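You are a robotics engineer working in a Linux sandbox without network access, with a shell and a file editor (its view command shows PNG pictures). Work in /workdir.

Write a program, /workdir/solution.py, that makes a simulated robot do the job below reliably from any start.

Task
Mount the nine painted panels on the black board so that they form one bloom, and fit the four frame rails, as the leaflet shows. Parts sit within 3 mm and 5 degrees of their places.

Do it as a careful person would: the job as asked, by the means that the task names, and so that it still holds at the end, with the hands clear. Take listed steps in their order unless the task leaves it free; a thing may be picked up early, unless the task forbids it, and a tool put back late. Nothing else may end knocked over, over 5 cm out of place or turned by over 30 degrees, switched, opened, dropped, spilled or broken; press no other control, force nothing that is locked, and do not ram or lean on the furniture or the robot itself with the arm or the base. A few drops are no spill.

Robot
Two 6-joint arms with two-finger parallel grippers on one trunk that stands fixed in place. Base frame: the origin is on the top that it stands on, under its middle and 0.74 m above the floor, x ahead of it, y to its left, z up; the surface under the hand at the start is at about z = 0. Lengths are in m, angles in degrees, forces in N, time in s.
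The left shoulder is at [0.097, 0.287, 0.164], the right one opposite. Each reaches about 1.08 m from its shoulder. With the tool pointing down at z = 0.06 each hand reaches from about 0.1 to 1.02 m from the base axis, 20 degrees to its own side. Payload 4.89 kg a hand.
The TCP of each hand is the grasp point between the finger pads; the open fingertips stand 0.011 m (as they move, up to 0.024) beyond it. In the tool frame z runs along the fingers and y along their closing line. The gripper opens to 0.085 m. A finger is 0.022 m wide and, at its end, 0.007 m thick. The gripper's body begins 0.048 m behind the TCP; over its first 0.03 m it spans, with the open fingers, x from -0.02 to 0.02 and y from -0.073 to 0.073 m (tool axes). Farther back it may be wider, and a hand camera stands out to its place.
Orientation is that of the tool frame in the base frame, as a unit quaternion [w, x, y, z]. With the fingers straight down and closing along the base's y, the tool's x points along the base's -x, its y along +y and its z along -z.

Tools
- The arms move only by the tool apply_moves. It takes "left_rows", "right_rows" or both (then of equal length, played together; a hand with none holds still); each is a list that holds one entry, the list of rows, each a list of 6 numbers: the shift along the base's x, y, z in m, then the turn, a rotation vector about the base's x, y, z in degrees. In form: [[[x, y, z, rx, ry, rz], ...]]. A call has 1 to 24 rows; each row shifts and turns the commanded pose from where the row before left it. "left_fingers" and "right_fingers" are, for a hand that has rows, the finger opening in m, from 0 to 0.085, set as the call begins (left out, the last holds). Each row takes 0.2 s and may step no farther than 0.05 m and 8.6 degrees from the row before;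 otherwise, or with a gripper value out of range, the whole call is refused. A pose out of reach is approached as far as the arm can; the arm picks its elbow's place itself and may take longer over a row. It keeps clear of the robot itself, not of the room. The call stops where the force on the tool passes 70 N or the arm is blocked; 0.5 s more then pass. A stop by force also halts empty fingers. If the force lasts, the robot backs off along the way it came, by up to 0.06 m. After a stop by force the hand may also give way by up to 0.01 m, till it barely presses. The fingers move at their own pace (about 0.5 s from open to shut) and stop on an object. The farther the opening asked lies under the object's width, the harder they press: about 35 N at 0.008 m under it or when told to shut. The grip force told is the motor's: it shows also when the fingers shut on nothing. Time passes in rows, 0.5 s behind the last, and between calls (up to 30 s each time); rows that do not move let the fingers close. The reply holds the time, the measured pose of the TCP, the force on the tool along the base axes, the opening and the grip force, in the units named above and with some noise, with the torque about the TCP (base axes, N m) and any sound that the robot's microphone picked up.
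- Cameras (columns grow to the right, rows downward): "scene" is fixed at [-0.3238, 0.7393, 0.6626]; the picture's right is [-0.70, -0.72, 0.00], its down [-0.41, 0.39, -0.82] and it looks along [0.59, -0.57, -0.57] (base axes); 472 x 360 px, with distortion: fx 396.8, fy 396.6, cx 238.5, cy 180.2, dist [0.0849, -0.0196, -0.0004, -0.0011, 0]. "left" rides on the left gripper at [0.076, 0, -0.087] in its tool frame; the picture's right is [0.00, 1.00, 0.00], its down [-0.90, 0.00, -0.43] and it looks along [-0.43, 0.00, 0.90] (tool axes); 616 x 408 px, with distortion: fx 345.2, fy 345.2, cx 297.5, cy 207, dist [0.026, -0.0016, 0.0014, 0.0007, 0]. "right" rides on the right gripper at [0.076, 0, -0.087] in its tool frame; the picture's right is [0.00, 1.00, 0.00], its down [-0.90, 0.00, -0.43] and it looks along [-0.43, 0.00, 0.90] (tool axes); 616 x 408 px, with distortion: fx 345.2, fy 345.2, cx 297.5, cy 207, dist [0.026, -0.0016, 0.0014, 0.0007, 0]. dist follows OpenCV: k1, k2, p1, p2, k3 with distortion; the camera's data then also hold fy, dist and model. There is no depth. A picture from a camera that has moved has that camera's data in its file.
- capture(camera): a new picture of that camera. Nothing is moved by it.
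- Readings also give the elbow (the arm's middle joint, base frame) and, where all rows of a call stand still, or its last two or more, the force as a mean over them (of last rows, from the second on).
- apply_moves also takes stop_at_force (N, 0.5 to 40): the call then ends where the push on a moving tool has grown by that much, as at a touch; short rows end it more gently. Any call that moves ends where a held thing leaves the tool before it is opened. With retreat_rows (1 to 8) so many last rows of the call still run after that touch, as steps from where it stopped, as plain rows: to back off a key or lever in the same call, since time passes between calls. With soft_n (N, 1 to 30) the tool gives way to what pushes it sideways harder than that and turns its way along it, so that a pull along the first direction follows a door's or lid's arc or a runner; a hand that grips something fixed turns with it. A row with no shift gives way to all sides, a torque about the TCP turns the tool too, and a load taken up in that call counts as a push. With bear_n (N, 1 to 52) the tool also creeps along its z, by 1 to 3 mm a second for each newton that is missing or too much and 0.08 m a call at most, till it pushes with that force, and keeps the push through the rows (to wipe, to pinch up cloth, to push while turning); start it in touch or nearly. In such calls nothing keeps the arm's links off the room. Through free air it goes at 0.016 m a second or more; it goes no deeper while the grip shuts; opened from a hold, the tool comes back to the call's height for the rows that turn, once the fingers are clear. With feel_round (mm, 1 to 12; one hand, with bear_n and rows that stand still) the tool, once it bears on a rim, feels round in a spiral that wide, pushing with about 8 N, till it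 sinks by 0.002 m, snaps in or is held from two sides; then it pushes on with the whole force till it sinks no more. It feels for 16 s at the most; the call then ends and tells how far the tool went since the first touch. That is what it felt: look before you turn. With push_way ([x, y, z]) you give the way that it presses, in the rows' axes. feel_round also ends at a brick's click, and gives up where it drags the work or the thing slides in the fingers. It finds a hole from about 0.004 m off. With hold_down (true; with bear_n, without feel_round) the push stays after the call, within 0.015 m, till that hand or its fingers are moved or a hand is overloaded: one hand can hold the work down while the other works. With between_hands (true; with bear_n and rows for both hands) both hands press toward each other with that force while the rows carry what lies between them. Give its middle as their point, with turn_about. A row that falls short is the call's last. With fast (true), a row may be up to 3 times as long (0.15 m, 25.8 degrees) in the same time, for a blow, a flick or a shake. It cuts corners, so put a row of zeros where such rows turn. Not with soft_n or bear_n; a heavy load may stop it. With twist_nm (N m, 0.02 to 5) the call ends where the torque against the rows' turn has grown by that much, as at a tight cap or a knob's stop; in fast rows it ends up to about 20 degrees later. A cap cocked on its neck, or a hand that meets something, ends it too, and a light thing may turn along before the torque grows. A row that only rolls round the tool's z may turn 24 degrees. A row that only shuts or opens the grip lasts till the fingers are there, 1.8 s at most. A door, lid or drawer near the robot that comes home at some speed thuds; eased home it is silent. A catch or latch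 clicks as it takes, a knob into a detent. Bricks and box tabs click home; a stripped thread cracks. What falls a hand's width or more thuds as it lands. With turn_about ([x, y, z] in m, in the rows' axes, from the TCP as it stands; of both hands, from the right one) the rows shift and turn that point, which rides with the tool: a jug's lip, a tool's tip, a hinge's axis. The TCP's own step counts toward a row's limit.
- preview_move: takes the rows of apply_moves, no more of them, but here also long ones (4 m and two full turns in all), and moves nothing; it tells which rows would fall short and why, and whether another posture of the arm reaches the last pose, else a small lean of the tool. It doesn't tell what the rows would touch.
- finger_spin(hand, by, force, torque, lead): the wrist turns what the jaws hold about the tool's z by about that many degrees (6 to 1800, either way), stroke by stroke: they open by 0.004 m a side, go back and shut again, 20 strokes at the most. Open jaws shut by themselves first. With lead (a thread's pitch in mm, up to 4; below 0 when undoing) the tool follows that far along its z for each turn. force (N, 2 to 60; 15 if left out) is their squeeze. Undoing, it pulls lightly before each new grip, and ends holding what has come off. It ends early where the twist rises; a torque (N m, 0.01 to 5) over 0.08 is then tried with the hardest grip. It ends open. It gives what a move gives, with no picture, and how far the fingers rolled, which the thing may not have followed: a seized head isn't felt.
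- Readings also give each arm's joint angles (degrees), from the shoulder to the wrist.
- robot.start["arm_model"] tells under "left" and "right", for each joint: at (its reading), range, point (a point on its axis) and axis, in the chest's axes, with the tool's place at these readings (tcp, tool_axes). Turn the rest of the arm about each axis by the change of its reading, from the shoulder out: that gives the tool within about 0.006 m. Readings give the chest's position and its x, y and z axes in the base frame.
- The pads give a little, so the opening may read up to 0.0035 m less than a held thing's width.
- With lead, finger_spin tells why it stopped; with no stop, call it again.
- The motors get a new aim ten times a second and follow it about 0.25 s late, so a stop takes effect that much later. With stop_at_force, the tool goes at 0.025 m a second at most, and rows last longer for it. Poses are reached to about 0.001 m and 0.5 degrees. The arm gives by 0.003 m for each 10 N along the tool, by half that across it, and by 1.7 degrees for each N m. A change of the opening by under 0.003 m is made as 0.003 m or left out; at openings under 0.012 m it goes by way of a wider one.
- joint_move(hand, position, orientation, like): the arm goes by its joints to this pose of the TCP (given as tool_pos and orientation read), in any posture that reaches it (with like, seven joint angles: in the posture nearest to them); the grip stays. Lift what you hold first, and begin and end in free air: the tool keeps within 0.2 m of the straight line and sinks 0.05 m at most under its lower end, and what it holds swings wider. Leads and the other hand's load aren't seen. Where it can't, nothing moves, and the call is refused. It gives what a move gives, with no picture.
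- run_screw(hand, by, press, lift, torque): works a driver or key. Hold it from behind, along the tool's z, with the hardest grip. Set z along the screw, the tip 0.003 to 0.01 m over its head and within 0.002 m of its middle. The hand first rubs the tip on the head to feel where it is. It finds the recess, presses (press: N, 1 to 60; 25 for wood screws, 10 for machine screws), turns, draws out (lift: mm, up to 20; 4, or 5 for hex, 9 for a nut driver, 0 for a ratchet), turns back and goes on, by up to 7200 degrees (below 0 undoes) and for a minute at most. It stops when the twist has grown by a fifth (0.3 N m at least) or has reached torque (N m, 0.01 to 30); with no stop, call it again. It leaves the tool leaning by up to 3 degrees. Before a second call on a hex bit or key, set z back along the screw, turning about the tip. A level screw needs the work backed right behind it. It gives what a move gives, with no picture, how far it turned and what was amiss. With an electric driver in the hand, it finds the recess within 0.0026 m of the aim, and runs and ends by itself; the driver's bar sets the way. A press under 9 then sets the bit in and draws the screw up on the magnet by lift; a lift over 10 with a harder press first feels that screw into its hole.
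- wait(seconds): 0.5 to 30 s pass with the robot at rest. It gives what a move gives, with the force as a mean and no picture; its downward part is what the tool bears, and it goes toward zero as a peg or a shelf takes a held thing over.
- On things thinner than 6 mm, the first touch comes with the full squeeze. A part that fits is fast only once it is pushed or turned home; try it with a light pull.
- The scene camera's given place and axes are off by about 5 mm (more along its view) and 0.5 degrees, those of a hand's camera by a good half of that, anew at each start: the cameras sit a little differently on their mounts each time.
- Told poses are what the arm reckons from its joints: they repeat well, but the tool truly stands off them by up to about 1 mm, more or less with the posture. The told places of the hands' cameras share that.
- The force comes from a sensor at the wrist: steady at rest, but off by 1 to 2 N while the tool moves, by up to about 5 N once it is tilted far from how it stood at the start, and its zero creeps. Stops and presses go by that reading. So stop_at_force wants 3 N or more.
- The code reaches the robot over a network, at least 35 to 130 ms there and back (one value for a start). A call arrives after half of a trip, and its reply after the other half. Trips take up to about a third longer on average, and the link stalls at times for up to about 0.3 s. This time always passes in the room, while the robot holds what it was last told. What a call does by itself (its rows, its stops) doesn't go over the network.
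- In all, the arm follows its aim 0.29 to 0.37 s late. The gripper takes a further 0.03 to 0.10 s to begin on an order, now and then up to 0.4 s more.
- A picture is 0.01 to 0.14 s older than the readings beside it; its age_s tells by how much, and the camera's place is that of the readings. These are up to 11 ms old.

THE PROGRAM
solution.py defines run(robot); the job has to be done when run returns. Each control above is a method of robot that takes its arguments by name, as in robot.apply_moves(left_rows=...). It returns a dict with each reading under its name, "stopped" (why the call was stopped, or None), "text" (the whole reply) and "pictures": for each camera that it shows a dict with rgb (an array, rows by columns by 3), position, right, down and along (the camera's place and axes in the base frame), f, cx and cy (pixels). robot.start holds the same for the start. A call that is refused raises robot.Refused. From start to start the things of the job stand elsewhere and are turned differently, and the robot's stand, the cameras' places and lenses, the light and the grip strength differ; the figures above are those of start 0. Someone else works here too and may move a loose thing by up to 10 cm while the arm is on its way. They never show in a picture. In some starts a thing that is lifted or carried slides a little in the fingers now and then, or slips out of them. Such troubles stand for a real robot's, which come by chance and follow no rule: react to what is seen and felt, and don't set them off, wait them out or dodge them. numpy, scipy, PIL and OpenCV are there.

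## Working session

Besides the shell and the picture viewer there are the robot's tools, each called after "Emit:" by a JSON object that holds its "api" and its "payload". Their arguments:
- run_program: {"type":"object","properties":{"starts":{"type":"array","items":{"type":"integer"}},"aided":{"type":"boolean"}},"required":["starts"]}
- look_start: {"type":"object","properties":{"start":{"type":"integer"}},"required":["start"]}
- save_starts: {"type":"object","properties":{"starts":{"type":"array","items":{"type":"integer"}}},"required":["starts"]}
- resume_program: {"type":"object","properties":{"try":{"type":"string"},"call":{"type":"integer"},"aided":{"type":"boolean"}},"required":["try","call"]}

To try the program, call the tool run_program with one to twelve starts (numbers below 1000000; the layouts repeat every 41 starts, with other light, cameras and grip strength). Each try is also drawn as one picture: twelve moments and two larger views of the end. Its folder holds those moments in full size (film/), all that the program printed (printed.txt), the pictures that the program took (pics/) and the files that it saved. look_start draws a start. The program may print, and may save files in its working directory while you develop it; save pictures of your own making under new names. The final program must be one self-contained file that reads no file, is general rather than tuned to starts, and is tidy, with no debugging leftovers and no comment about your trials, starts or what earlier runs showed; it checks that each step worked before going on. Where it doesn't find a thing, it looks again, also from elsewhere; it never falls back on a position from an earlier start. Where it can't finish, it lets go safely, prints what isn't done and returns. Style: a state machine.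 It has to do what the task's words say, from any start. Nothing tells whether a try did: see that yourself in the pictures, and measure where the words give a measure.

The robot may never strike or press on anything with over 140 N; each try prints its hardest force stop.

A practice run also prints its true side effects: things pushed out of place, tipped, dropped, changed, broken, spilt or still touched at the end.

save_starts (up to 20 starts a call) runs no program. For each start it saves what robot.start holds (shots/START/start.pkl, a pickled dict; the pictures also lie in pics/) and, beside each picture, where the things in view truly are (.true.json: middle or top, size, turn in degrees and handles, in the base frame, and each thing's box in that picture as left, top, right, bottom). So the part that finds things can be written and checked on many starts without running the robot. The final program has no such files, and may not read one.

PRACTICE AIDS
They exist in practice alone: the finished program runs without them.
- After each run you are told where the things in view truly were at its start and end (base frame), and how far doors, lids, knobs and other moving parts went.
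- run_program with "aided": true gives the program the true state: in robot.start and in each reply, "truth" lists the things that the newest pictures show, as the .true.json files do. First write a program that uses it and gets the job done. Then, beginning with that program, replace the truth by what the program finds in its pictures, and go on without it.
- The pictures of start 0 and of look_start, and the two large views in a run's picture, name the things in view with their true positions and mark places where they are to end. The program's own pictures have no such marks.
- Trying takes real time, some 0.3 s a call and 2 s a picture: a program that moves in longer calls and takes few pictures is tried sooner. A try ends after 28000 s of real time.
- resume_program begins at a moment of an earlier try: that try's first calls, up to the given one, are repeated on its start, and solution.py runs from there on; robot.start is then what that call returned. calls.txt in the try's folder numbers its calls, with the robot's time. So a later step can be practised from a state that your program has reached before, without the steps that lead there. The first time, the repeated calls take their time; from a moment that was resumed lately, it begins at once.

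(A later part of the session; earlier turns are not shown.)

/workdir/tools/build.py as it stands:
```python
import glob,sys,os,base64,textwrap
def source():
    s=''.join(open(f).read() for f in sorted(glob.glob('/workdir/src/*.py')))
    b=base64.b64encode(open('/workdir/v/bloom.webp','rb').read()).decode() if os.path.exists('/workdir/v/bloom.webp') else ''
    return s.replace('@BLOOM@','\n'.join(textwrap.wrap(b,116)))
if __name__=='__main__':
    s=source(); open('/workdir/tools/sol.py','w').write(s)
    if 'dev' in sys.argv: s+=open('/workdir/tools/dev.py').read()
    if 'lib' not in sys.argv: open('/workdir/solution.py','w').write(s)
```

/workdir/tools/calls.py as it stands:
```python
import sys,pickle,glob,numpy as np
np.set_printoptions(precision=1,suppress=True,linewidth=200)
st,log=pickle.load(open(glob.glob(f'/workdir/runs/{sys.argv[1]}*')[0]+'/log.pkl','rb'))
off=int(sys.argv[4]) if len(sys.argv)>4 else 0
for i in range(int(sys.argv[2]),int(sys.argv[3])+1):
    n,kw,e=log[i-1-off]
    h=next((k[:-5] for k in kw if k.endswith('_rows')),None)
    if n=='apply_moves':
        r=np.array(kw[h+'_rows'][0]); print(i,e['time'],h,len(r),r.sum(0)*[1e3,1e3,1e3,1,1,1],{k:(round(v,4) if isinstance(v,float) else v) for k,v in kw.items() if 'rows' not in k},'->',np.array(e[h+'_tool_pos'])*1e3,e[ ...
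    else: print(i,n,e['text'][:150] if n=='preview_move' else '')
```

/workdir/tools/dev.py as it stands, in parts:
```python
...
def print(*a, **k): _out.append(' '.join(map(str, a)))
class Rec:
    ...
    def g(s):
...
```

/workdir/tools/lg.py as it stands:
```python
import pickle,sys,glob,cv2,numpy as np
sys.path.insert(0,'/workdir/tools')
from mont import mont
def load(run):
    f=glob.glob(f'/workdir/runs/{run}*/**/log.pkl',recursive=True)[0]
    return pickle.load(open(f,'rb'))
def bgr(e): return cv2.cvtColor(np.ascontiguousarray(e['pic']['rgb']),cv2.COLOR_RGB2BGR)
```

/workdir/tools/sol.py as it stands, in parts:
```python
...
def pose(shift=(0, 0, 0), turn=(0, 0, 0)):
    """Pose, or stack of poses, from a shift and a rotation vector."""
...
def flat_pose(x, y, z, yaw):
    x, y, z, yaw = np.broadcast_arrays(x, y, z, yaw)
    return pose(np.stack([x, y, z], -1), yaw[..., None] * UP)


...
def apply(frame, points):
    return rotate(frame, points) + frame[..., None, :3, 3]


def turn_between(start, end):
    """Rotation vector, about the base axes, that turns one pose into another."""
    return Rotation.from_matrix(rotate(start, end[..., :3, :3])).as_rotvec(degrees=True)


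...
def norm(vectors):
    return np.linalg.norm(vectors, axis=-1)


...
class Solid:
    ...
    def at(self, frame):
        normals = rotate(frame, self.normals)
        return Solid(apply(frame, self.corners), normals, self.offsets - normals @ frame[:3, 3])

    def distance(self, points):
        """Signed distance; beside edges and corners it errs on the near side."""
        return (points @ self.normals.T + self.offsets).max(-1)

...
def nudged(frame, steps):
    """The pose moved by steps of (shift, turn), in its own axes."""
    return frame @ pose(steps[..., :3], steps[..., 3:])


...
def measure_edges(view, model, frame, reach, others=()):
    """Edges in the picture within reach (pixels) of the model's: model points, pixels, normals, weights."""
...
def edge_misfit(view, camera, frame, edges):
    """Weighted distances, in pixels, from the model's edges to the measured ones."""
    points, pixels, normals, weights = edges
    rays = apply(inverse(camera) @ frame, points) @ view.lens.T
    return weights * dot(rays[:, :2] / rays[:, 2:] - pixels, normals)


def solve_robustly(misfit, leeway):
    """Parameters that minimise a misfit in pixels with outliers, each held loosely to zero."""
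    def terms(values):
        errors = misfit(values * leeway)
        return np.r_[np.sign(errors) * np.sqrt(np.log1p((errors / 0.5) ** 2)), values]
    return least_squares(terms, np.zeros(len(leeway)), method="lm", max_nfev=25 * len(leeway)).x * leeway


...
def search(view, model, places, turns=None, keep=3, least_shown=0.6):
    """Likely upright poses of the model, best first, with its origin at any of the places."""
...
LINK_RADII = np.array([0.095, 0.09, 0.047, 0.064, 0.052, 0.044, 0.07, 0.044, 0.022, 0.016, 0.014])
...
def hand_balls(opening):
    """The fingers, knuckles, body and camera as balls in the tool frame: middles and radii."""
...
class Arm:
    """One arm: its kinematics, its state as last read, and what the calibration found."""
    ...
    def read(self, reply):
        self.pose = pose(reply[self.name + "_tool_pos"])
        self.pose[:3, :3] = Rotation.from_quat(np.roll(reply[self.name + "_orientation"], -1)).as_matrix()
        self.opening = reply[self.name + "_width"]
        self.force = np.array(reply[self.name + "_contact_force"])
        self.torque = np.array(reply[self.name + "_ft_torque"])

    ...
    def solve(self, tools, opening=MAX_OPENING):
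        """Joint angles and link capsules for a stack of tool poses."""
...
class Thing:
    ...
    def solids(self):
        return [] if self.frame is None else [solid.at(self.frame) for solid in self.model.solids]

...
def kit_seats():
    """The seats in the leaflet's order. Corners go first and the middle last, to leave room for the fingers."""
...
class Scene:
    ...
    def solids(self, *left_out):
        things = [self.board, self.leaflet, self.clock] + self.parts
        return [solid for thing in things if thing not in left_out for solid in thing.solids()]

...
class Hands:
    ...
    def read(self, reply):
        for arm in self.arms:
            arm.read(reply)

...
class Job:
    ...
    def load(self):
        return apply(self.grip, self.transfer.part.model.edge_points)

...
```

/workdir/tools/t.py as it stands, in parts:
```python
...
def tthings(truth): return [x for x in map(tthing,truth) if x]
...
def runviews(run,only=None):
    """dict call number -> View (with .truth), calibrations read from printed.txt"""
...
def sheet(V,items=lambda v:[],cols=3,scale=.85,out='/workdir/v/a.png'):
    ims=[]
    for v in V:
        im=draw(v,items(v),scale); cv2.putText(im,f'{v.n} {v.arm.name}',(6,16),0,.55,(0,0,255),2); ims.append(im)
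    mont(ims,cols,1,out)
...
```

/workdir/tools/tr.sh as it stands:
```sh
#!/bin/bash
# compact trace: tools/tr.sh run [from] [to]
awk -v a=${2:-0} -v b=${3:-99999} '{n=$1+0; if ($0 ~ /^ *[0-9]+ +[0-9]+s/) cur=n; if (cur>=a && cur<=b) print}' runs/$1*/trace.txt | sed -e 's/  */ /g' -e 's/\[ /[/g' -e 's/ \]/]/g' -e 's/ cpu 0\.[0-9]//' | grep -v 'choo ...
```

```bash
cd /workdir/tools && python3 calls.py 020_start24 157 166; cat > clear.py <<'EOF'
# least true clearance of hand/wrist/arm to leaflet(s) along the played rows
from t import *
import sys
def paths(run):
    st,log=pickle.load(open(glob.glob(f'/workdir/runs/{run}*')[0]+'/log.pkl','rb')); arms={h:Arm(h,st) for h in('left','right')}
    for i,(n,kw,e) in enumerate(log,1):
        if n=='apply_moves':
            h=next(k[:-5] for k in kw if k.endswith('_rows')); a=arms[h]; p=a.pose; T=[]
            for r in kw[h+'_rows'][0]:
                for k in range(3):
                    r3=np.array(r)/3; q=pose(turn=r3[3:])@p; q[:3,3]=p[:3,3]+r3[:3]; p=q; T.append(p)
            if not e['stopped']: yield i,a,np.array(T),e[h+'_width']
        if 'left_tool_pos' in e:
            for a in arms.values(): a.read(e)
def truths(run):
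    st,log=pickle.load(open(glob.glob(f'/workdir/runs/{run}*')[0]+'/log.pkl','rb')); out={}
    for e in [st]+[e for n,kw,e in log]:
        for t in e.get('truth') or []: out.setdefault(t['name'],t)
    return out
if __name__=='__main__':
  for d in sorted(glob.glob(f'/workdir/runs/{sys.argv[1]}*')):
    run=d.split('/')[-1]+'/../'+d.split('/')[-1]; tr=truths(run)
    for name in ('framing leaflet','clock leaflet'):
        if name not in tr: continue
        t=tr[name]; S=LEAF.solids[0].at(flat_pose(*t['centre'][:2],0,t['yaw']+90)); res=[]
        for i,a,T,w in paths(run):
            m,r=hand_balls(w); g=S.distance(apply(T,m))-r
            L=a.solve(T)[1]; P=L[:,:8,:1]+np.linspace(0,1,9)[:,None]*(L[:,:8,1:]-L[:,:8,:1]); gl=(S.distance(P)-LINK_RADII[:8,None]).min((0,2))
            res.append((round(min(g.min(),gl.min())*1000),i,'ball%s'%m[g.min(0).argmin()] if g.min()<gl.min() else 'link%d'%gl.argmin()))
        print(d[-12:],name,sorted(res)[:4])
EOF
python3 clear.py 020; python3 clear.py 018
```

```text
157 wait 
158 capture 
159 248.7 left 5 [  0.4  -5.9 -48.8   0.1   0.1   3.2] {'left_fingers': 0.056} -> [523.7 200.   51.1] [0.001, -0.349, 0.937, -0.001] F [0.5, -0.8, 0.4] T [0.1, 0.04, 0.02] w 0.056 0.1  []
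160 250.4 left 5 [ -0.2  -0.7 -26.3   0.1   0.1  -0.2] {'stop_at_force': 7} -> [523.4 199.4  24.5] [0.001, -0.349, 0.937, -0.001] F [0.4, -0.7, 0.0] T [0.08, 0.03, 0.01] w 0.056 0.1  []
161 252.1 left 4 [0. 0. 0. 0. 0. 0.] {'left_fingers': 0.037} -> [523.4 199.4  24.5] [0.001, -0.349, 0.937, -0.001] F [0.2, -0.3, 0.0] T [0.04, 0.03, 0.01] w 0.0481 44.2  []
162 253.6 left 4 [ 0.   0.  49.8  0.   0.   0. ] {} -> [523.5 199.4  74.7] [0.001, -0.349, 0.937, -0.001] F [0.2, -0.6, -0.7] T [0.09, 0.0, -0.01] w 0.0481 44.0  []
163 preview_move every row is in reach
164 258.9 left 22 [-136.1 -329.4   -0.4   -0.     0.   -40.7] {} -> [ 387.8 -129.1   74.2] [0.001, -0.001, 1.0, 0.001] F [0.5, -0.2, -0.2] T [0.02, 0.05, 0.01] w 0.0481 43.3  []
165 wait 
166 capture 
s/020_start1 framing leaflet [(23, 160, 'ball[ 0.007 -0.034  0.015]'), (28, 161, 'ball[ 0.007 -0.022  0.019]'), (32, 162, 'ball[ 0.007 -0.022  0.019]'), (40, 159, 'ball[ 0.007 -0.034  0.015]')]
/020_start21 framing leaflet [(50, 356, 'ball[-0.004 -0.03   0.013]'), (58, 357, 'ball[-0.004 -0.019  0.015]'), (60, 358, 'ball[-0.004 -0.019  0.015]'), (65, 355, 'ball[-0.004 -0.03   0.013]')]
/020_start24 framing leaflet [(-2, 159, 'ball[ 0.    -0.048 -0.05 ]'), (-2, 160, 'ball[ 0.    -0.048 -0.05 ]'), (-1, 161, 'ball[ 0.    -0.046 -0.05 ]'), (-1, 162, 'ball[ 0.    -0.046 -0.05 ]')]
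/020_start24 clock leaflet [(59, 356, 'ball[ 0.    -0.039 -0.05 ]'), (60, 355, 'ball[ 0.    -0.039 -0.05 ]'), (60, 357, 'ball[ 0.    -0.039 -0.05 ]'), (88, 359, 'link7')]
/020_start32 framing leaflet [(12, 304, 'link6'), (13, 303, 'link6'), (14, 305, 'link6'), (14, 306, 'link6')]
/020_start32 clock leaflet [(95, 393, 'ball[ 0.08   0.    -0.095]'), (96, 392, 'ball[ 0.08   0.    -0.095]'), (96, 394, 'ball[ 0.08   0.    -0.095]'), (96, 395, 'ball[ 0.08   0.    -0.095]')]
/020_start40 framing leaflet [(79, 122, 'ball[-0.007  0.036  0.014]'), (79, 123, 'ball[-0.007  0.025  0.019]'), (83, 124, 'ball[-0.007  0.025  0.019]'), (92, 444, 'ball[ 0.08   0.    -0.095]')]
/020_start40 clock leaflet [(55, 441, 'ball[ 0.     0.039 -0.05 ]'), (59, 438, 'ball[ 0.     0.032 -0.023]'), (63, 440, 'ball[ 0.     0.021 -0.021]'), (63, 442, 'ball[ 0.     0.039 -0.05 ]')]
s/020_start8 framing leaflet [(26, 239, 'ball[ 0.08   0.    -0.095]'), (26, 240, 'ball[ 0.08   0.    -0.095]'), (27, 255, 'ball[ 0.08   0.    -0.095]'), (27, 256, 'ball[ 0.08   0.    -0.095]')]
s/020_start8 clock leaflet [(58, 551, 'ball[ 0.08   0.    -0.095]'), (59, 552, 'ball[ 0.08   0.    -0.095]'), (59, 553, 'ball[ 0.08   0.    -0.095]'), (59, 554, 'ball[ 0.08   0.    -0.095]')]
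/018_start15 framing leaflet [(55, 250, 'ball[ 0.    -0.04  -0.026]'), (58, 251, 'ball[ 0.    -0.028 -0.022]'), (59, 252, 'ball[ 0.    -0.028 -0.022]'), (60, 249, 'ball[-0.005 -0.035 -0.002]')]
/018_start15 clock leaflet [(172, 126, 'link6'), (172, 129, 'link6'), (173, 130, 'link6'), (182, 125, 'link6')]
/018_start24 framing leaflet [(2, 144, 'ball[ 0.    -0.051 -0.05 ]'), (5, 143, 'ball[ 0.    -0.051 -0.05 ]'), (6, 135, 'ball[ 0.    -0.049 -0.05 ]'), (6, 145, 'ball[ 0.    -0.046 -0.05 ]')]
/018_start24 clock leaflet [(63, 350, 'ball[-0.05  0.   -0.11]'), (70, 353, 'ball[-0.05  0.   -0.11]'), (102, 311, 'ball[0.004 0.052 0.001]'), (107, 314, 'ball[0.004 0.052 0.001]')]
/018_start37 framing leaflet [(21, 124, 'ball[-0.05  0.   -0.11]'), (21, 125, 'ball[-0.05  0.   -0.11]'), (21, 126, 'ball[-0.05  0.   -0.11]'), (25, 168, 'ball[-0.007  0.034  0.015]')]
/018_start37 clock leaflet [(131, 427, 'ball[ 0.08   0.    -0.095]'), (131, 428, 'ball[ 0.08   0.    -0.095]'), (137, 424, 'ball[ 0.08   0.    -0.095]'), (137, 425, 'ball[ 0.08   0.    -0.095]')]
s/018_start4 framing leaflet [(14, 460, 'ball[ 0.08   0.    -0.095]'), (15, 459, 'ball[ 0.08   0.    -0.095]'), (19, 461, 'ball[ 0.08   0.    -0.095]'), (23, 462, 'ball[ 0.007 -0.028  0.018]')]
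s/018_start4 clock leaflet [(100, 305, 'ball[0.004 0.052 0.001]'), (108, 308, 'ball[0.007 0.046 0.007]'), (120, 416, 'ball[0.007 0.046 0.007]'), (143, 417, 'ball[0.007 0.046 0.007]')]
```

```bash
cd /workdir && tools/tr.sh 020_start8 0 | grep -v "grasp>lift\|approach>grasp\|insert>check\|check_entry>rel" | tail -62; echo; tools/tr.sh 020_start32 400
```

```text
 271 464s plan>approach left panel 4 at [0.386 0.983 0.009] w 0.038 tilt 0 cost 0.0 open 0.060 out 0.000 rel 0.0 SEAT
 284 488s align>insert slid [-0.3 -0.5 0.9] [-0.3 0.3 0.3] rel 0.0 err [1.5 0.9 -1.4] -0.2 tilt 0.5/1
 294 497s verify>choose panel 4 err [0.9 0.1 -0.4] -0.3 tilt 0.3/0 | off [-0.3 -0.1 -0.4] [0.1 -0.3 -0.2] max 0.5 -0.3
 296 497s plan>approach left panel 8 at [0.137 0.936 0.009] w 0.033 tilt 10 cost 1.0 open 0.055 out 0.000 rel 0.0 SEAT
 310 527s align>insert slid [-0.6 -0.3 0.5] [0. -0.2 0.2] rel 0.0 err [0.4 -0.6 -0.] -0.5 tilt 0.4/0
 314 529s insert>work_in dz -0.3 calls 1 F [-0.2 -0.5 4.]
 315 535s work_in>check_entry dz -0.3 calls 1 F [-0.8 0.3 1.2]
 321 542s cpu 1.8 verify>choose panel 8 err [0.8 0.6 -0.2] -0.1 tilt 0.1/0 | off [1.2 -0.7 -0.2] [-0.1 -0. 0.] max 1.4 -0.1
 323 542s plan>approach left panel 5 at [0.144 0.771 0.009] w 0.058 tilt 0 cost 0.6 open 0.080 out 0.000 rel 0.0055 SEAT
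 338 575s align>insert slid [-0.9 0. 0.8] [0.1 -0. -0.1] rel 0.0055 err [1.6 0.3 -1.4] -0.2 tilt 0.3/0
 342 577s insert>work_in dz 6.6 calls 1 F [0.1 -1.4 2.]
 343 580s work_in>check_entry dz 0.4 calls 1 F [0.8 0.2 1.4]
 349 592s cpu 1.8 verify>choose panel 5 err [0.9 0.8 -0.2] 0.1 tilt 0.4/0 | off [0.8 -0.4 -0.2] [-0.1 -0.4 0.2] max 1.0 -0.0
 351 592s plan>approach left short rail at [0.292 0.359 0.011] w 0.018 tilt 0 cost 3.0 open 0.040 out 0.000 rel 0.0 SEAT
 363 612s align>insert slid [-1. -0.1 0.5] [0. 0.2 0.2] rel 0.0 err [1.5 0.5 -1.2] -0.4 tilt 0.2/0
 374 630s cpu 2.1 verify>choose right short rail err [0.3 -1.1 -0.6] -0.1 tilt 0.4/0 | off [-0.6 -1.3 -0.6] [-0.4 -0.1 0.1] max 1.5 -0.3
 380 630s plan>approach left short rail at [0.405 0.239 0.011] w 0.018 tilt 0 cost 1.4 open 0.040 out 0.000 rel 0.0055 SEAT
 393 656s align>insert slid [-0.6 -0.7 0.7] [-0.1 0. 0.4] rel 0.0055 err [0.7 0.8 -1.1] -0.3 tilt 0.3/0
 397 658s insert>work_in dz 20.1 calls 1 F [0. -0.1 1.2]
 398 662s work_in>check_entry dz -1.2 calls 1 F [0. -0.4 1.2]
 405 670s cpu 1.4 verify>choose left short rail err [0.2 1. -0.4] 0.1 tilt 0.3/0 | off [-0.1 -0.2 -0.4] [0.1 -0.3 0.2] max 0.6 0.3
 407 670s plan>approach left long rail at [0.324 0.313 0.011] w 0.018 tilt 0 cost 3.2 open 0.040 out 0.000 rel 0.0 SEAT
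 419 694s align>align slid [-1.2 1.2 3.9] [-0. -2.1 0.5] rel 0.0 err [0.6 2. -1.2] 0.2 tilt 2.1/2
 423 698s align>insert slid [0.3 -0. 0.2] [-0.1 -0.4 -0.] rel 0.0 err [0.5 1.6 -1.1] -0.1 tilt 0.5/0
 427 701s insert>work_in dz 10.2 calls 1 F [0.5 -0.5 0.6]
 428 707s work_in>check_entry dz 1.1 calls 1 F [0.8 0.9 1.3]
 429 710s check_entry>align slid [0.4 -0. -0.6] [-0.1 0.2 -0.1] rel 0.0 | off [1.3 -0.3 5.3] [-2.8 0.2 0.4] max 2.2 10.9 err [0.5 1.1 -0.7] 0.3 tilt 2.8/3
 432 714s align>insert slid [-0.7 -0.2 2.6] [-0. -1.6 -0.1] rel 0.0 err [1.1 0.8 -1.1] -0.4 tilt 0.5/0
 436 717s insert>work_in dz 9.6 calls 1 F [0.6 -0.2 1.]
 437 723s work_in>check_entry dz -0.8 calls 1 F [0.7 -0.1 1.]
 444 739s cpu 1.7 verify>choose near long rail err [0.5 -0.5 -0.8] -0.4 tilt 0.5/0 | off [-0.6 -1.9 -0.8] [-0.1 -0.5 -0.2] max 2.3 -0.6
 451 739s choose>seek far long rail try 0
 PREVIEW 488 left hand would fall short: row 21, 22, 23 (row 21: the arm can't take that pose from this posture; short by 0.003 m and 4.0 degrees; no clear posture reache
 PREVIEW 489 left hand would fall short: row 16, 17, 18, 19, 20, 21, 22, 23, 24 (row 16: the arm can't take that pose from this posture; short by 0.023 m and 35.0 degrees
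 PREVIEW 490 left hand would fall short: row 16, 17, 18, 19, 20, 21, 22, 23, 24 (row 16: the arm can't take that pose from this posture; short by 0.021 m and 31.0 degrees
 PREVIEW 491 left hand would fall short: row 14, 15, 16, 17, 18, 19, 20 (row 14: the arm can't take that pose from this posture; short by 0.023 m and 37.0 degrees; no cle
 PREVIEW 492 left hand would fall short: row 14, 15, 16, 17, 18, 19, 20 (row 14: the arm can't take that pose from this posture; short by 0.021 m and 31.0 degrees; no cle
seek: long rail is nowhere to be seen
 524 828s recover>let_go 
 524 828s let_go>choose 
 524 828s choose>seek far long rail try 3
 524 861s cpu 6.0 seek>choose missing 
 543 861s cpu 4.9 plan>approach left long rail at [0.414 0.136 0.011] w 0.018 tilt 0 cost 1.4 open 0.040 out 0.035 rel 0.0055 SEAT
 STOP 557 stopped in row 10 (left hand): the held thing left the tool; the commanded pose is now the measured one
carry: the left arm did not get through: stopped in row 10 (left hand): the held thing left the tool; the commanded pose is now the measured one
 557 886s recover>let_go 
 557 887s let_go>choose 
 558 887s choose>seek far long rail try 4
 558 891s cpu 3.6 seek>choose missing 
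 562 891s plan>approach left long rail at [0.417 0.291 0.011] w 0.018 tilt 0 cost 1.4 open 0.040 out 0.000 rel 0.0055 SEAT
 STOP 573 stopped in row 5 (left hand): the held thing left the tool; the commanded pose is now the measured one
lift: the left arm did not get through: stopped in row 5 (left hand): the held thing left the tool; the commanded pose is now the measured one
 573 913s let_go>choose 
 574 913s choose>seek far long rail try 5
 574 917s cpu 3.4 seek>choose missing 
 578 917s plan>approach left long rail at [0.397 0.276 0.011] w 0.018 tilt 0 cost 1.4 open 0.040 out 0.000 rel 0.0055 SEAT
 590 940s align>insert slid [-0.8 -0.5 -0.7] [-0.1 -0.9 0.2] rel 0.0055 err [0.6 1.3 -0.1] -0.3 tilt 1.0/0
 601 951s verify>choose far long rail err [0.9 0.2 -1.2] -0.2 tilt 0.1/0 | off [0.8 -0.7 -1.2] [0. -0.1 -0.1] max 1.3 -1.1
 603 951s choose>inspect far long rail try 6
 603 956s cpu 1.5 inspect>finish 
 607 956s finish>None 
All panels and rails are seated.

 402 671s insert>work_in dz 10.7 calls 1 F [-0.2 -0.1 0.6]
 403 677s work_in>check_entry dz 2.0 calls 1 F [0.2 -0.9 1.3]
 404 678s check_entry>release slid [0.4 0. 0.4] [0. -0. -0.] rel 0.0055 | off [-0.1 -0.9 4.] [-2.1 0. 0.2] max 1.5 8.2 err [-0.7 0.4 -2.] 0.3 tilt 2.1/3
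 410 685s cpu 1.3 verify>choose far long rail err [-0.8 1.1 -6.4] 0.7 tilt 0.7/3 | off [0.7 -0.2 -0.4] [0.5 0.5 0.6] max 2.0 0.6
 412 685s choose>seek near long rail try 0
 PREVIEW 425 right hand would fall short: row 10, 11, 12, 13, 14, 15, 16, 17, 18, 19, 20, 21, 22, 23, 24 (row 10: the arm can't take that pose from this posture; short by
 PREVIEW 426 right hand would fall short: row 24 (row 24: the arm can't take that pose from this posture; short by 0.024 m and 23.0 degrees; no clear posture reaches the 
 PREVIEW 427 right hand would fall short: row 24 (row 24: the arm can't take that pose from this posture; short by 0.013 m and 4.0 degrees; no clear posture reaches the l
 PREVIEW 428 right hand would fall short: row 16, 17, 18, 19, 20 (row 16: the arm can't take that pose from this posture; short by 0.02 m and 11.0 degrees; no clear postu
 PREVIEW 429 right hand would fall short: row 16, 17, 18, 19, 20 (row 16: the arm can't take that pose from this posture; short by 0.013 m and 4.0 degrees; no clear postu
 412 734s cpu10.5 seek>choose missing 
 447 734s plan>approach right long rail at [0.087 -0.072 0.011] w 0.018 tilt 0 cost 1.4 open 0.040 out 0.000 rel 0.0055 SEAT
 447 740s approach>grasp err [-0.1 -0.6 -0.3] 0.4 tilt 0.0/0
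 453 746s grasp>lift w 0.0179 F [0.4 -0.8 1.2]
 459 754s align>insert slid [-0.5 0.1 0.5] [-0. -0.6 0.1] rel 0.0055 err [-0.6 -0.3 -0.7] 0.3 tilt 0.6/0
 463 756s insert>work_in dz 12.4 calls 1 F [-0.8 -1.7 0.7]
 464 760s work_in>check_entry dz 1.8 calls 1 F [0.7 0. 1.]
 465 763s check_entry>align slid [1.1 0.2 -1.1] [-0. -0.9 -0.1] rel 0.0055 | off [-1.9 -1. 2.8] [0.8 0.2 0.7] max 3.4 4.5 err [-1.4 -0.9 -3.2] 0.7 tilt 0.8/3
 468 768s align>insert slid [-0.7 -0.2 -0.3] [-0.1 -1.6 0.2] rel 0.0055 err [-1.1 -0.3 -2.7] 0.5 tilt 2.5/3
 472 770s insert>work_in dz 12.2 calls 1 F [-0.3 -1.1 1.2]
 473 775s work_in>check_entry dz 2.3 calls 1 F [0.1 -0.3 1.9]
 474 778s check_entry>align slid [0.1 -0.1 -4.6] [-0. -4.5 0.2] rel 0.0055 | off [2.6 -1.7 6.8] [4.5 -0.7 -1.4] max 6.1 15.9 err [-0.9 -0.7 -0.2] -0.3 tilt 4.5/4
 477 782s align>insert slid [0. -0. 0.3] [0. 0.1 -0.] rel 0.0055 err [-1.3 0.1 -0.6] -0.2 tilt 4.3/3
 481 784s insert>work_in dz 12.8 calls 1 F [0.3 -0.6 0.6]
 482 789s work_in>check_entry dz 1.4 calls 1 F [-0.4 -1.1 0.9]
 483 792s check_entry>align slid [0.9 0.1 -5.6] [0.1 -5.5 -0.] rel 0.0055 | off [-2.1 -1.4 5.6] [3.4 0. 1.4] max 5.5 12.4 err [-0.6 -0.4 -0.4] 0.5 tilt 3.4/3
 486 796s align>insert slid [0. -0. 0.6] [0.1 -0.4 -0.1] rel 0.0055 err [-0.9 -0.8 -1.4] 0.6 tilt 3.8/3
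 490 798s insert>work_in dz 12.8 calls 1 F [0. -1. 1.3]
 491 806s work_in>check_entry dz -2.6 calls 1 F [-0.4 -0.8 1.3]
 492 807s check_entry>release slid [0.2 -0.2 -0.3] [-0. -1.5 0.1] rel 0.0055 | off [-1. -1.7 -4.2] [-1.4 0.2 0.] max 2.2 -1.5 err [-0.5 -0.6 -4.2] 0.1 tilt 1.4/0
 498 823s verify>choose near long rail err [-0.3 0.5 -0.5] 0.3 tilt 0.2/0 | off [0.3 -0.5 -0.5] [-0.1 -0.2 0.2] max 1.0 -0.3
 505 823s choose>inspect near long rail try 1
 505 832s cpu 1.9 inspect>verify 
long rail doesn't sit in its seat
 513 843s verify>choose far long rail err [-0.2 -0.1 -0.8] -0.2 tilt 3.5/3 | off [2.3 -1.4 5.2] [-1.5 -3.2 0.8] max 4.8 8.8
 521 843s cpu 1.8 plan>approach right long rail at [0.382 -0.021 0.025] w 0.018 tilt 0 cost 2.2 open 0.026 out 0.000 rel 0.0 SEAT
 521 855s approach>grasp err [-0.1 1.2 1.1] -0.3 tilt 6.5/3
 528 860s grasp>lift w 0.0185 F [0.2 -0.6 1.2]
 534 868s align>insert slid [-0.3 0.4 -0.9] [0. -1.6 -0.3] rel 0.0 err [-0.1 0.1 1.9] 0.3 tilt 1.8/6
 538 869s insert>work_in dz 20.4 calls 1 F [0.7 -1.4 1.3]
 539 881s work_in>check_entry dz 1.1 calls 2 F [0.4 -0.7 1.6]
 541 882s check_entry>release slid [-0.2 0. 3.] [0.1 2.3 -0.1] rel 0.0 | off [1. -1. 0.9] [-1.2 0.3 0.] max 1.6 3.3 err [-0.6 0.2 0.9] 0.1 tilt 1.2/0
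 547 889s verify>choose far long rail err [-0.4 0.7 -0.3] 0.1 tilt 0.5/0 | off [1.1 -0.6 -0.3] [0. 0.5 0.] max 1.4 -0.1
 549 889s choose>inspect far long rail try 2
 549 909s cpu 1.7 inspect>finish 
 559 909s finish>None 
All panels and rails are seated.
```

```bash
cd /workdir/tools && cat > x.py <<'EOF'
from t import *
def aligns(run,pat='align>'):
    L=[l for l in open(glob.glob(f'/workdir/runs/{run}*')[0]+'/trace.txt')]
    return [int(l.split()[0])+2 for l in L if pat in l]
ims=[]
for run,ks in (('020_start32',(-8,-7,-6,-5)),('020_start8',(-5,-4))):
    a=aligns(run); V=runviews(run,a)
    ims+=[V[a[k]] for k in ks]
sheet(ims,lambda v:[(BOARD,v.arm.board)],cols=2,scale=1.3)
EOF
python3 x.py
```

```text
(no output)
```

View /workdir/v/a.png

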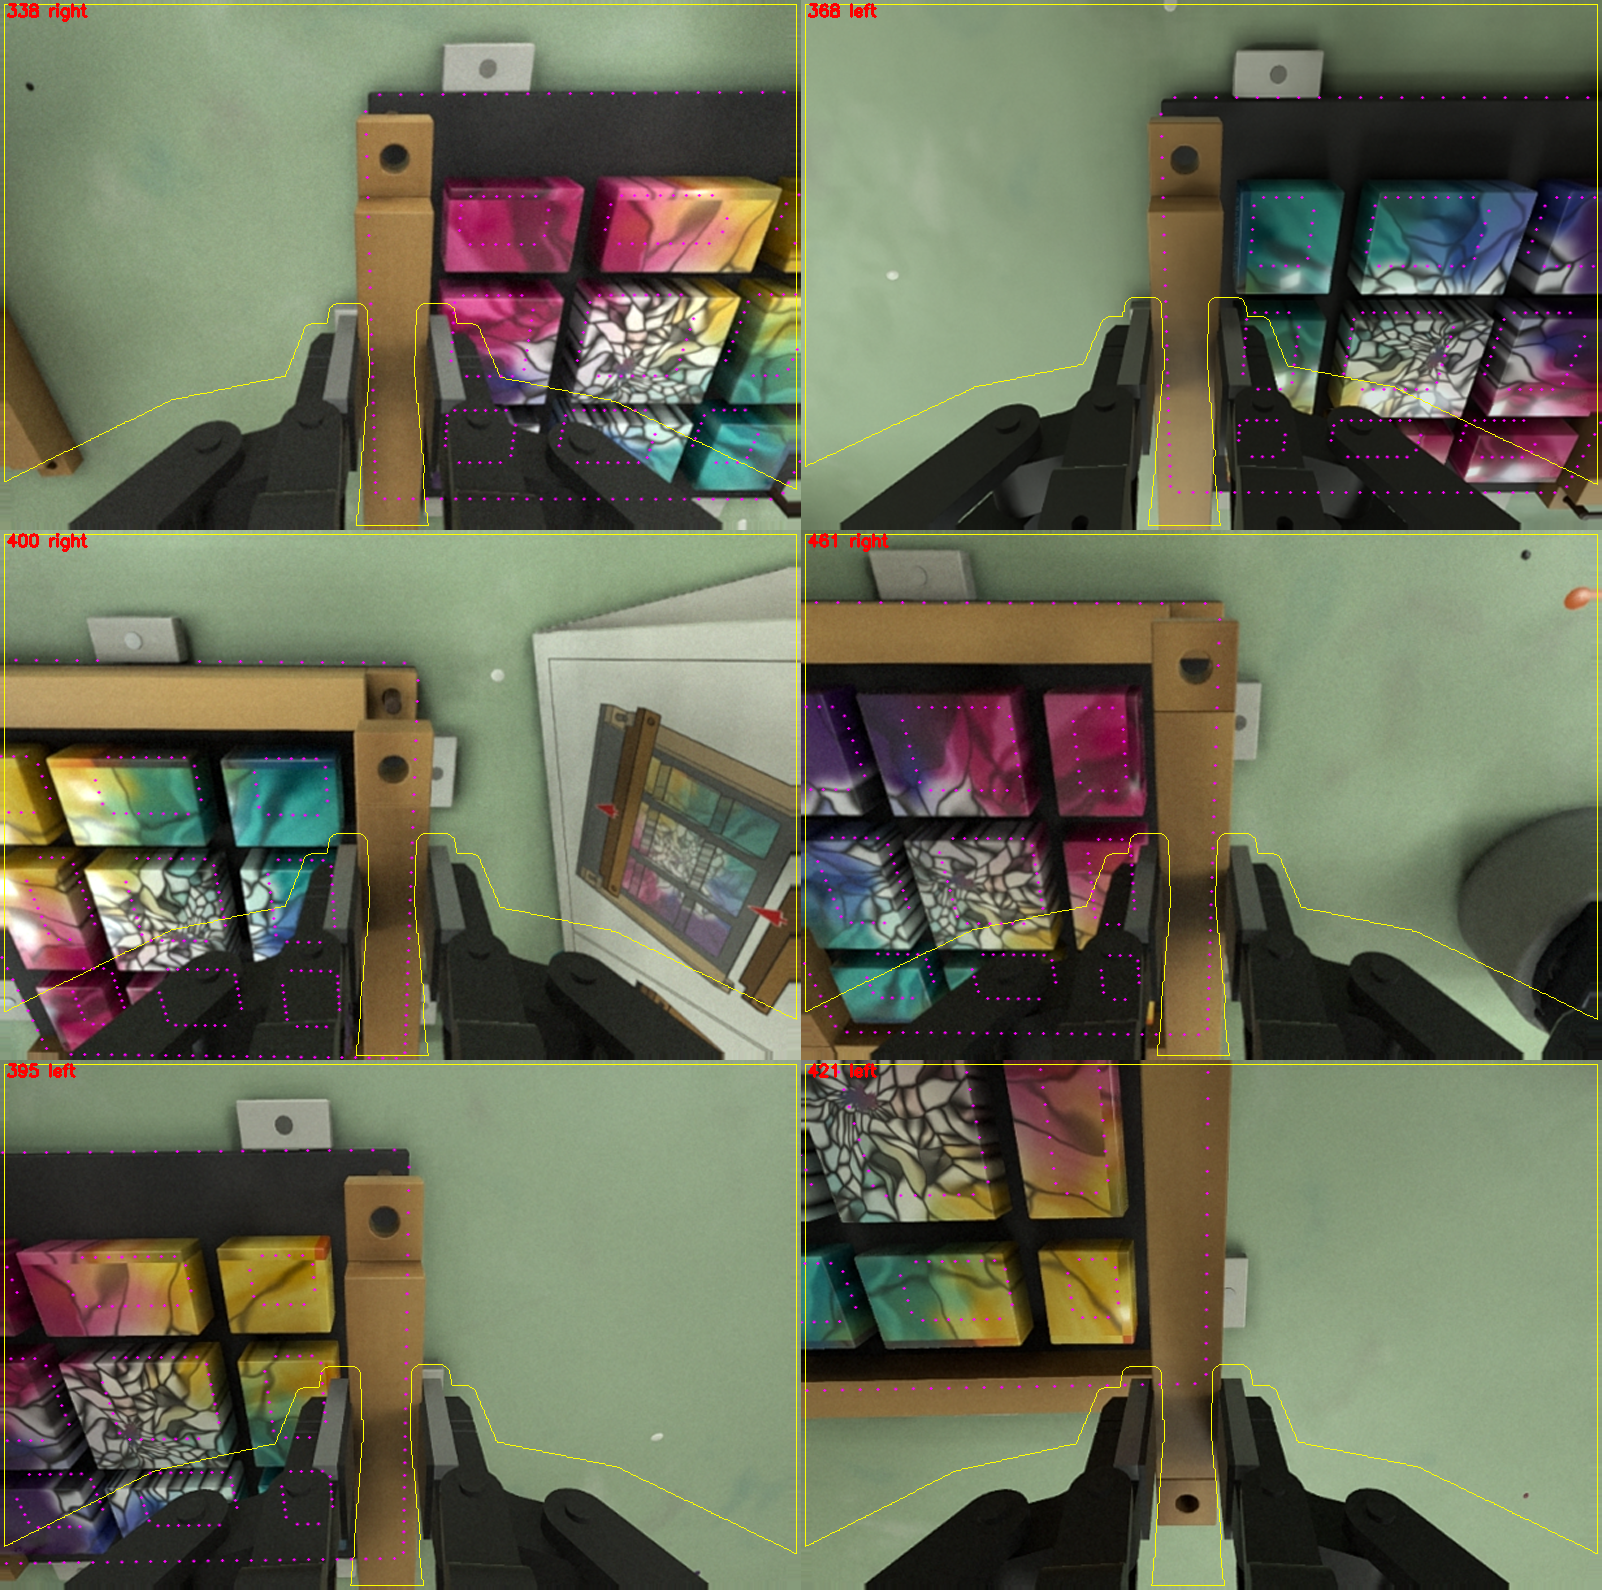

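```bash
cd /workdir/tools && cat > x.py <<'EOF'
from t import *
import sys
def place_board(view,board,mounted,held):
    things=[(BOARD,np.eye(4))]+mounted; steps=np.zeros(6)
    for reach in (4.0,2.0):
        b=nudged(board,steps); solids=[[s.at(b@p) for s in m.solids] for m,p in things]
        E=[(p,measure_edges(view,m,b@p,reach,held+[s for j,ss in enumerate(solids) if j!=i for s in ss])) for i,(m,p) in enumerate(things)]
        steps=solve_robustly(lambda s:np.concatenate([edge_misfit(view,view.frame,nudged(board,s)@p,e) for p,e in E]),np.array([.001,.001,.0005,0,0,.3]))
    return steps,[len(e[0]) for p,e in E]
seats=kit_seats()
for run in sys.argv[1:]:
    L=[l for l in open(glob.glob(f'/workdir/runs/{run}')[0]+'/trace.txt')]
    A=[(int(l.split()[0])+2,L[i+1]) for i,l in enumerate(L) if 'align>insert' in l and 'insert>' in L[i+1]]
    V=runviews(run+'/../'+run,[a for a,_ in A]); tb=None; t0=None
    for n,l in A:
        v=V[n]; TT=tthings(v.truth); b=v.arm.board
        tb=[f for m,f in TT if m is BOARD]
        if not tb: continue
        tb=tb[0]; t0=np.array([round(tb[0,3]/.05-.64)*.05+.032,round(tb[1,3],2)])
        mounted=[];held=[];hm=None
        for m,f in TT:
            if m.name[0] in 'psl' and m.name!='leaflet':
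                if f[2,3]>.035: held+=[s.at(f) for s in m.solids]; hm=m
                for s in seats:
                    if s.model.name==m.name and norm((tb@s.places[0])[:3,3]-f[:3,3])<.004: mounted.append((m,s.places[0]))
        if hm is None: continue
        st,cnt=place_board(v,b,mounted,held)
        st2,_=place_board(v,b,[],held+[s.at(b@p) for m,p in mounted for s in m.solids])
        print(run[-7:],n,v.arm.name[0],hm.name.ljust(10),'true',((tb[:2,3]-t0)*1000).round(),'est',(st[:3]*1000).round(1),st[5].round(2),'slab only',(st2[:3]*1000).round(1),st2[5].round(2),cnt[0],sum(cnt[1:]),re.search(r'dz \S+',l)[0],'CAUGHT' if float(re.search(r'dz (\S+)',l)[1])>6.4 else '')
EOF
python3 x.py 020_start32 020_start8 020_start24
```

```text
start32 101 l panel 1    true [-0.  0.] est [-0.2  0.2  0.3] -0.0 slab only [-0.2  0.2  0.3] -0.0 148 0 dz -1.3 
start32 126 l panel 7    true [-0. -1.] est [-0.2 -1.1 -0.2] -0.14 slab only [-0.2 -1.1 -0.2] -0.1 102 39 dz -0.9 
start32 153 l panel 3    true [-0. -1.] est [ 0.  -0.6 -0.1] -0.23 slab only [-0.1 -0.6 -0. ] -0.1 124 62 dz 2.7 
start32 183 l panel 9    true [-0.  0.] est [-0.1  0.4 -0.3] -0.15 slab only [-0.2  0.5  0. ] -0.06 119 47 dz -0.8 
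start32 208 l panel 6    true [-0.  0.] est [ 0.2  0.7 -0.5] 0.21 slab only [-0.1  0.7 -0.4] 0.12 107 121 dz -1.0 
start32 234 l panel 8    true [-0.  1.] est [ 0.6  1.1 -0.7] 0.27 slab only [ 0.4  0.8 -0.3] 0.33 83 179 dz -1.1 
start32 259 l panel 4    true [-0.  0.] est [ 0.5  0.2 -0.2] 0.16 slab only [0.3 0.4 0.2] 0.03 81 205 dz -1.0 
start32 284 l panel 2    true [-0.  0.] est [-0.1 -0.1 -0.5] 0.36 slab only [-0.1  0.  -0.4] 0.25 81 361 dz 5.0 
start32 311 l panel 5    true [-0.  1.] est [ 0.2  0.6 -0.7] 0.38 slab only [ 0.1  0.8 -0.8] 0.27 59 341 dz 6.3 
start32 338 r short rail true [-0.  0.] est [-0.4  0.  -0.4] -0.15 slab only [-0.6  0.2 -0.3] -0.35 22 329 dz 5.3 
start32 368 l short rail true [-0. -1.] est [ 0.1 -0.8 -0.1] 0.26 slab only [-0.7  0.8  0. ] -0.5 16 295 dz 5.7 
start32 400 r long rail  true [-1. -1.] est [-0.3 -1.1 -0.1] 0.34 slab only [ 0.1 -0.9  0. ] -0.02 14 387 dz 10.7 CAUGHT
start32 461 r long rail  true [-1. -1.] est [-0.7 -0.9 -1. ] 0.02 slab only [-0.2  0.  -0. ] 0.04 19 393 dz 12.4 CAUGHT
start32 470 r long rail  true [-1.  0.] est [-0.7 -0.4 -0.8] -0.0 slab only [0. 0. 0.] 0.0 13 395 dz 12.2 CAUGHT
start32 479 r long rail  true [-0. -1.] est [-0.3 -1.  -0.5] 0.55 slab only [-1.2 -0.8 -0.1] 0.59 21 391 dz 12.8 CAUGHT
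start32 488 r long rail  true [-0. -1.] est [-0.3 -1.  -0.6] 0.42 slab only [0. 0. 0.] 0.0 0 321 dz 12.8 CAUGHT
start32 536 r long rail  true [-0. -1.] est [ 0.4 -1.4 -0.1] 0.14 slab only [ 0.   0.4 -0. ] -0.07 14 441 dz 20.4 CAUGHT
_start8 114 l panel 1    true [-0.  0.] est [-0.3  0.4 -0.3] -0.1 slab only [-0.3  0.4 -0.3] -0.1 138 0 dz -0.8 
_start8 138 l panel 7    true [-0.  0.] est [-0.4 -0.1 -0.1] -0.05 slab only [-0.4 -0.2 -0.2] -0.07 97 34 dz -0.9 
_start8 163 l panel 9    true [-0.  0.] est [ 0.  -0.4 -0.1] 0.23 slab only [ 0.1 -0.5  0. ] 0.08 88 51 dz 2.8 
_start8 194 l panel 3    true [-0.  1.] est [-0.4  0.4 -0.3] -0.05 slab only [-0.4  0.4 -0. ] -0.06 125 54 dz -1.2 
_start8 219 l panel 2    true [-0.  1.] est [-1.   0.2 -0.3] -0.16 slab only [-1.1  1.1 -0.5] -0.35 113 95 dz 6.0 
_start8 261 l panel 6    true [-1. -1.] est [-0.7 -0.7 -0.1] -0.23 slab only [-0.7 -0.7 -0.1] -0.2 111 149 dz -0.5 
_start8 286 l panel 4    true [-1. -1.] est [-0.7 -0.4 -0.2] -0.15 slab only [-0.7 -0.4 -0.2] -0.12 74 178 dz -0.8 
_start8 312 l panel 8    true [-1. -1.] est [-0.7 -0.5  0.7] 0.07 slab only [-0.4 -0.5  0.4] 0.3 68 248 dz -0.3 
_start8 340 l panel 5    true [1. 0.] est [ 0.8 -0.3 -0.6] 0.1 slab only [ 1.  -0.3 -0.8] 0.16 53 311 dz 6.6 CAUGHT
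_start8 365 l short rail true [ 1. -1.] est [ 0.4 -1.1 -0.7] 0.24 slab only [-0.1 -0.  -0. ] 0.05 18 254 dz -0.9 
_start8 395 l short rail true [-0.  0.] est [ 0.3  0.4 -0.8] 0.28 slab only [0.1 0.5 0. ] 0.28 19 309 dz 20.1 CAUGHT
_start8 425 l long rail  true [ 1. -1.] est [ 0.4 -0.3 -0.4] 0.4 slab only [0. 0. 0.] 0.0 0 322 dz 10.2 CAUGHT
_start8 434 l long rail  true [-0. -1.] est [ 0.8 -0.1 -0.9] 0.03 slab only [0. 0. 0.] 0.0 0 335 dz 9.6 CAUGHT
_start8 592 l long rail  true [-0. -1.] est [ 0.  -0.9 -0.2] -0.06 slab only [-0.  -0.8 -0. ] -0.06 20 401 dz 5.0 
start24 87 l panel 7    true [-0.  0.] est [-0.2 -0.3  0.2] 0.06 slab only [-0.2 -0.3  0.2] 0.06 133 0 dz -1.3 
start24 114 r panel 1    true [-0. -1.] est [ 0.  -0.8 -0.2] 0.1 slab only [ 0.1 -0.8  0.2] 0.05 135 63 dz -1.5 
start24 140 r panel 9    true [-0. -1.] est [ 0.5 -0.7 -0.5] 0.15 slab only [ 0.4 -0.7 -0.4] 0.15 107 55 dz -0.4 
start24 166 l panel 3    true [-0.  0.] est [-1.  -0.2 -0.2] 0.07 slab only [-1.  -0.2 -0. ] 0.02 126 50 dz -1.0 
start24 190 l panel 4    true [-0.  0.] est [-0.3 -0.8 -0.6] -0.01 slab only [-0.5 -0.7 -0.3] 0.11 106 118 dz -0.4 
start24 215 l panel 2    true [-0.  1.] est [ 0.1  0.6 -0.4] 0.25 slab only [ 0.2  0.6 -0.4] 0.16 113 120 dz -0.6 
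start24 245 r panel 6    true [-0.  1.] est [-0.1  1.  -0.7] -0.02 slab only [-0.1  0.9 -0.4] -0.13 85 217 dz -0.4 
start24 274 l panel 8    true [-1.  1.] est [-0.4  1.  -0.7] -0.03 slab only [-0.2  1.1 -0.6] -0.0 59 185 dz 6.8 CAUGHT
start24 300 l panel 5    true [-1.  1.] est [-0.2  0.4 -1. ] -0.11 slab only [-0.3  0.4 -0.8] 0.12 61 318 dz 6.7 CAUGHT
start24 327 r short rail true [-1.  1.] est [-1.1  0.4 -0.6] 0.13 slab only [-1.3  0.  -0.2] -0.05 19 260 dz 20.3 CAUGHT
start24 361 r short rail true [ 1. -1.] est [ 0.8 -1.1 -1.2] -0.01 slab only [0.2 0.  0. ] 0.06 16 224 dz 4.9 
start24 398 l long rail  true [-0.  0.] est [ 1.  -0.  -0.4] 0.25 slab only [ 0.2 -0.1  0. ] 0.44 25 419 dz 5.8 
start24 428 r long rail  true [-0.  0.] est [ 0.7  0.3 -0. ] -0.17 slab only [0. 0. 0.] 0.0 0 315 dz 4.2 
start24 438 r long rail  true [-1.  0.] est [-0.4  0.4  0.4] -0.03 slab only [0. 0. 0.] 0.0 0 326 dz 5.6 
start24 447 r long rail  true [-0. -1.] est [ 0.7 -0.7 -0.4] -0.24 slab only [0. 0. 0.] 0.0 0 348 dz 9.7 CAUGHT
```

```bash
cd /workdir/tools && cat > x.py <<'EOF'
from t import *
import sys
for run in sys.argv[1:]:
    d=glob.glob(f'/workdir/runs/{run}')[0]
    L=[l for l in open(d+'/trace.txt')]; st,log=pickle.load(open(d+'/log.pkl','rb'))
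    for i,l in enumerate(L):
        if 'align>insert' in l:
            n=int(l.split()[0]); m=int(L[i+1].split()[0]); kw=log[n+2][1]; h=next(k[:-5] for k in kw if k.endswith('_rows')); a=Arm(h,st)
            out=[]
            for k in range(n+2,m+1):
                a.read(next(e for nm,kw,e in log[k-1::-1] if 'left_tool_pos' in e)); p=a.pose
                for r in log[k][1][h+'_rows'][0]:
                    q=pose(turn=r[3:])@p; q[:3,3]=p[:3,3]+r[:3]; p=q
                t=turn_between(a.pose,p); a.read(log[k][2]); out.append(f"{t.round(2)}->{((a.pose[:3,3]-p[:3,3])*1000).round(1)[:2]} {turn_between(p,a.pose).round(2)}")
            print(n,' | '.join(out).replace('  ',' '))
EOF
python3 x.py 020_start32
```

```text
99 [ 0.12 -0.03 0.37]->[ 0.2 -0.2] [-0.12 0.03 0.04] | [ 0.12 -0.03 -0.04]->[-0.5 0.5] [-0.12 0.03 0.04] | [ 0.12 -0.03 -0.04]->[ 0.4 -0.2] [0.04 0.03 0.04]
124 [-0.18 -0.9  0.45]->[ 0.5 -0.2] [0.06 0.21 0. ] | [-0.06 -0.21 -0. ]->[-0.3 0.7] [ 0.18 -0.36 0.01] | [-0.18 0.36 -0.01]->[-0.1 -0.4] [-0.05 0.21 0. ]
151 [ 0.12 -0.91 0.06]->[1. 0.5] [-0.23 -0.01 -0.06] | [0.23 0.01 0.06]->[-0.3 0.2] [ 0.11 -0.35 -0.06] | [-0.11 0.35 0.06]->[-0.3 -0.2] [-0.01 0.1  0.4 ]
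181 [-0.06 0.73 -0.19]->[-0.3 -0.2] [ 0.17 -0.04 -0.27] | [-0.17 0.04 0.27]->[0.5 0.6] [ 0.06 -0.04 0.19] | [-0.06 0.04 -0.19]->[-0.5 -0. ] [-0.06 -0.15 -0.27]
206 [-0.02 -0.35 0.11]->[-0.2 -0.3] [ 0.02 0.35 -0.11] | [-0.02 -0.35 0.11]->[-0.3 -0.3] [ 0.01 -0.22 0.35] | [-0.01 0.22 -0.35]->[-0.2 0. ] [ 0.01 -0.1  0. ]
232 [-0.19 -0.1  0.28]->[-0.4 0.2] [ 0.19 0.1 -0.28] | [-0.19 -0.1  0.28]->[ 0.2 -0.2] [-0.22 -0.31 0.21] | [ 0.22 0.31 -0.21]->[ 0.6 -0.1] [0.11 0.02 0.21]
257 [-0.24 -0.15 -0.07]->[ 0.3 -0. ] [0.24 0.15 0.07] | [-0.24 -0.15 -0.07]->[-0.1 0.7] [-0.18 -0.19 -0.43] | [0.18 0.19 0.43]->[ 0. -0.1] [-0.12 0.04 0.15]
282 [-0.03 -4.34 0.07]->[0. 0.2] [ 0.14 -0.03 -0.09] | [-0.14 0.03 0.09]->[0.2 0.1] [ 0.14 -0.03 -0.09] | [-0.14 0.03 0.09]->[-0.6 0.4] [-0.09 0.08 -0.04]
309 [-0.03 -0.18 -0.15]->[0.4 0.4] [0.03 0.18 0.15] | [-0.03 -0.18 -0.15]->[-0.2 -0.1] [ 0.14 -0.39 -0.31] | [-0.14 0.39 0.31]->[ 0. -0.1] [ 0.03 -0.04 0.27]
336 [-0.23 -0.61 0.51]->[0.4 0.6] [-0.  -0.19 0.29] | [ 0.  0.19 -0.29]->[-0.5 -0.4] [-0.  -0.19 0.06] | [ 0.  0.19 -0.06]->[ 0.4 -0.9] [0.23 0.04 0.06]
366 [-0.35 0.41 0.22]->[-0.1 0. ] [ 0.  -0.06 0.12] | [-0.  0.06 -0.12]->[0. 0.2] [ 0.01 -0.06 0.24] | [-0.01 0.06 -0.24]->[ 0.5 -0.3] [ 0.  0.05 -0.22]
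398 [ 0.34 -0.58 -0.29]->[-0.  0.4] [ 0.07 0.18 -0.2 ] | [-0.07 -0.18 0.2 ]->[-0.  0.1] [-0.01 -0.55 -0.28] | [0.01 0.55 0.28]->[0.3 0.7] [-0.18 -0.06 0.28]
459 [-0.58 -0.  -0.26]->[-0.1 0. ] [-0.23 -0.  -0.39] | [0.23 0.  0.39]->[0.1 0.1] [0.17 0.08 0.09] | [-0.17 -0.08 -0.09]->[-0.4 -0.3] [ 0.66 -0.08 -0.07]
468 [-2.45 -0.3 -0.42]->[ 0.1 -0.3] [ 0.1 -0.11 -0.06] | [-0.1  0.11 0.06]->[ 0.3 -0.1] [-0.22 0.05 -0.06] | [ 0.22 -0.05 0.06]->[0.3 0.4] [ 0.18 0.13 -0.06]
477 [-4.25 0.48 1.27]->[-0.4 0.3] [ 0.44 -0.01 -0.18] | [-0.44 0.01 0.18]->[ 0.4 -0. ] [-0.3  0.1  0.22] | [ 0.3 -0.1 -0.22]->[0.4 0.1] [ 0.51 -0.07 0.07]
486 [-3.81 -0.  -1.51]->[0.5 0.1] [-0.01 -0.11 -0.12] | [0.01 0.11 0.12]->[-0.5 -0.2] [-0.01 -0.11 -0.12] | [0.01 0.11 0.12]->[0.4 0.9] [ 0.23 -0.03 -0.13]
534 [ 1.84 0.09 -0.27]->[-0. -0.2] [ 0.19 0.  -0.22] | [-0.19 -0.  0.22]->[-0.1 -0.4] [-0.06 -0.25 0.27] | [ 0.06 0.25 -0.27]->[ 0.3 -0.3] [ 0.03 -0.33 0.27]
```

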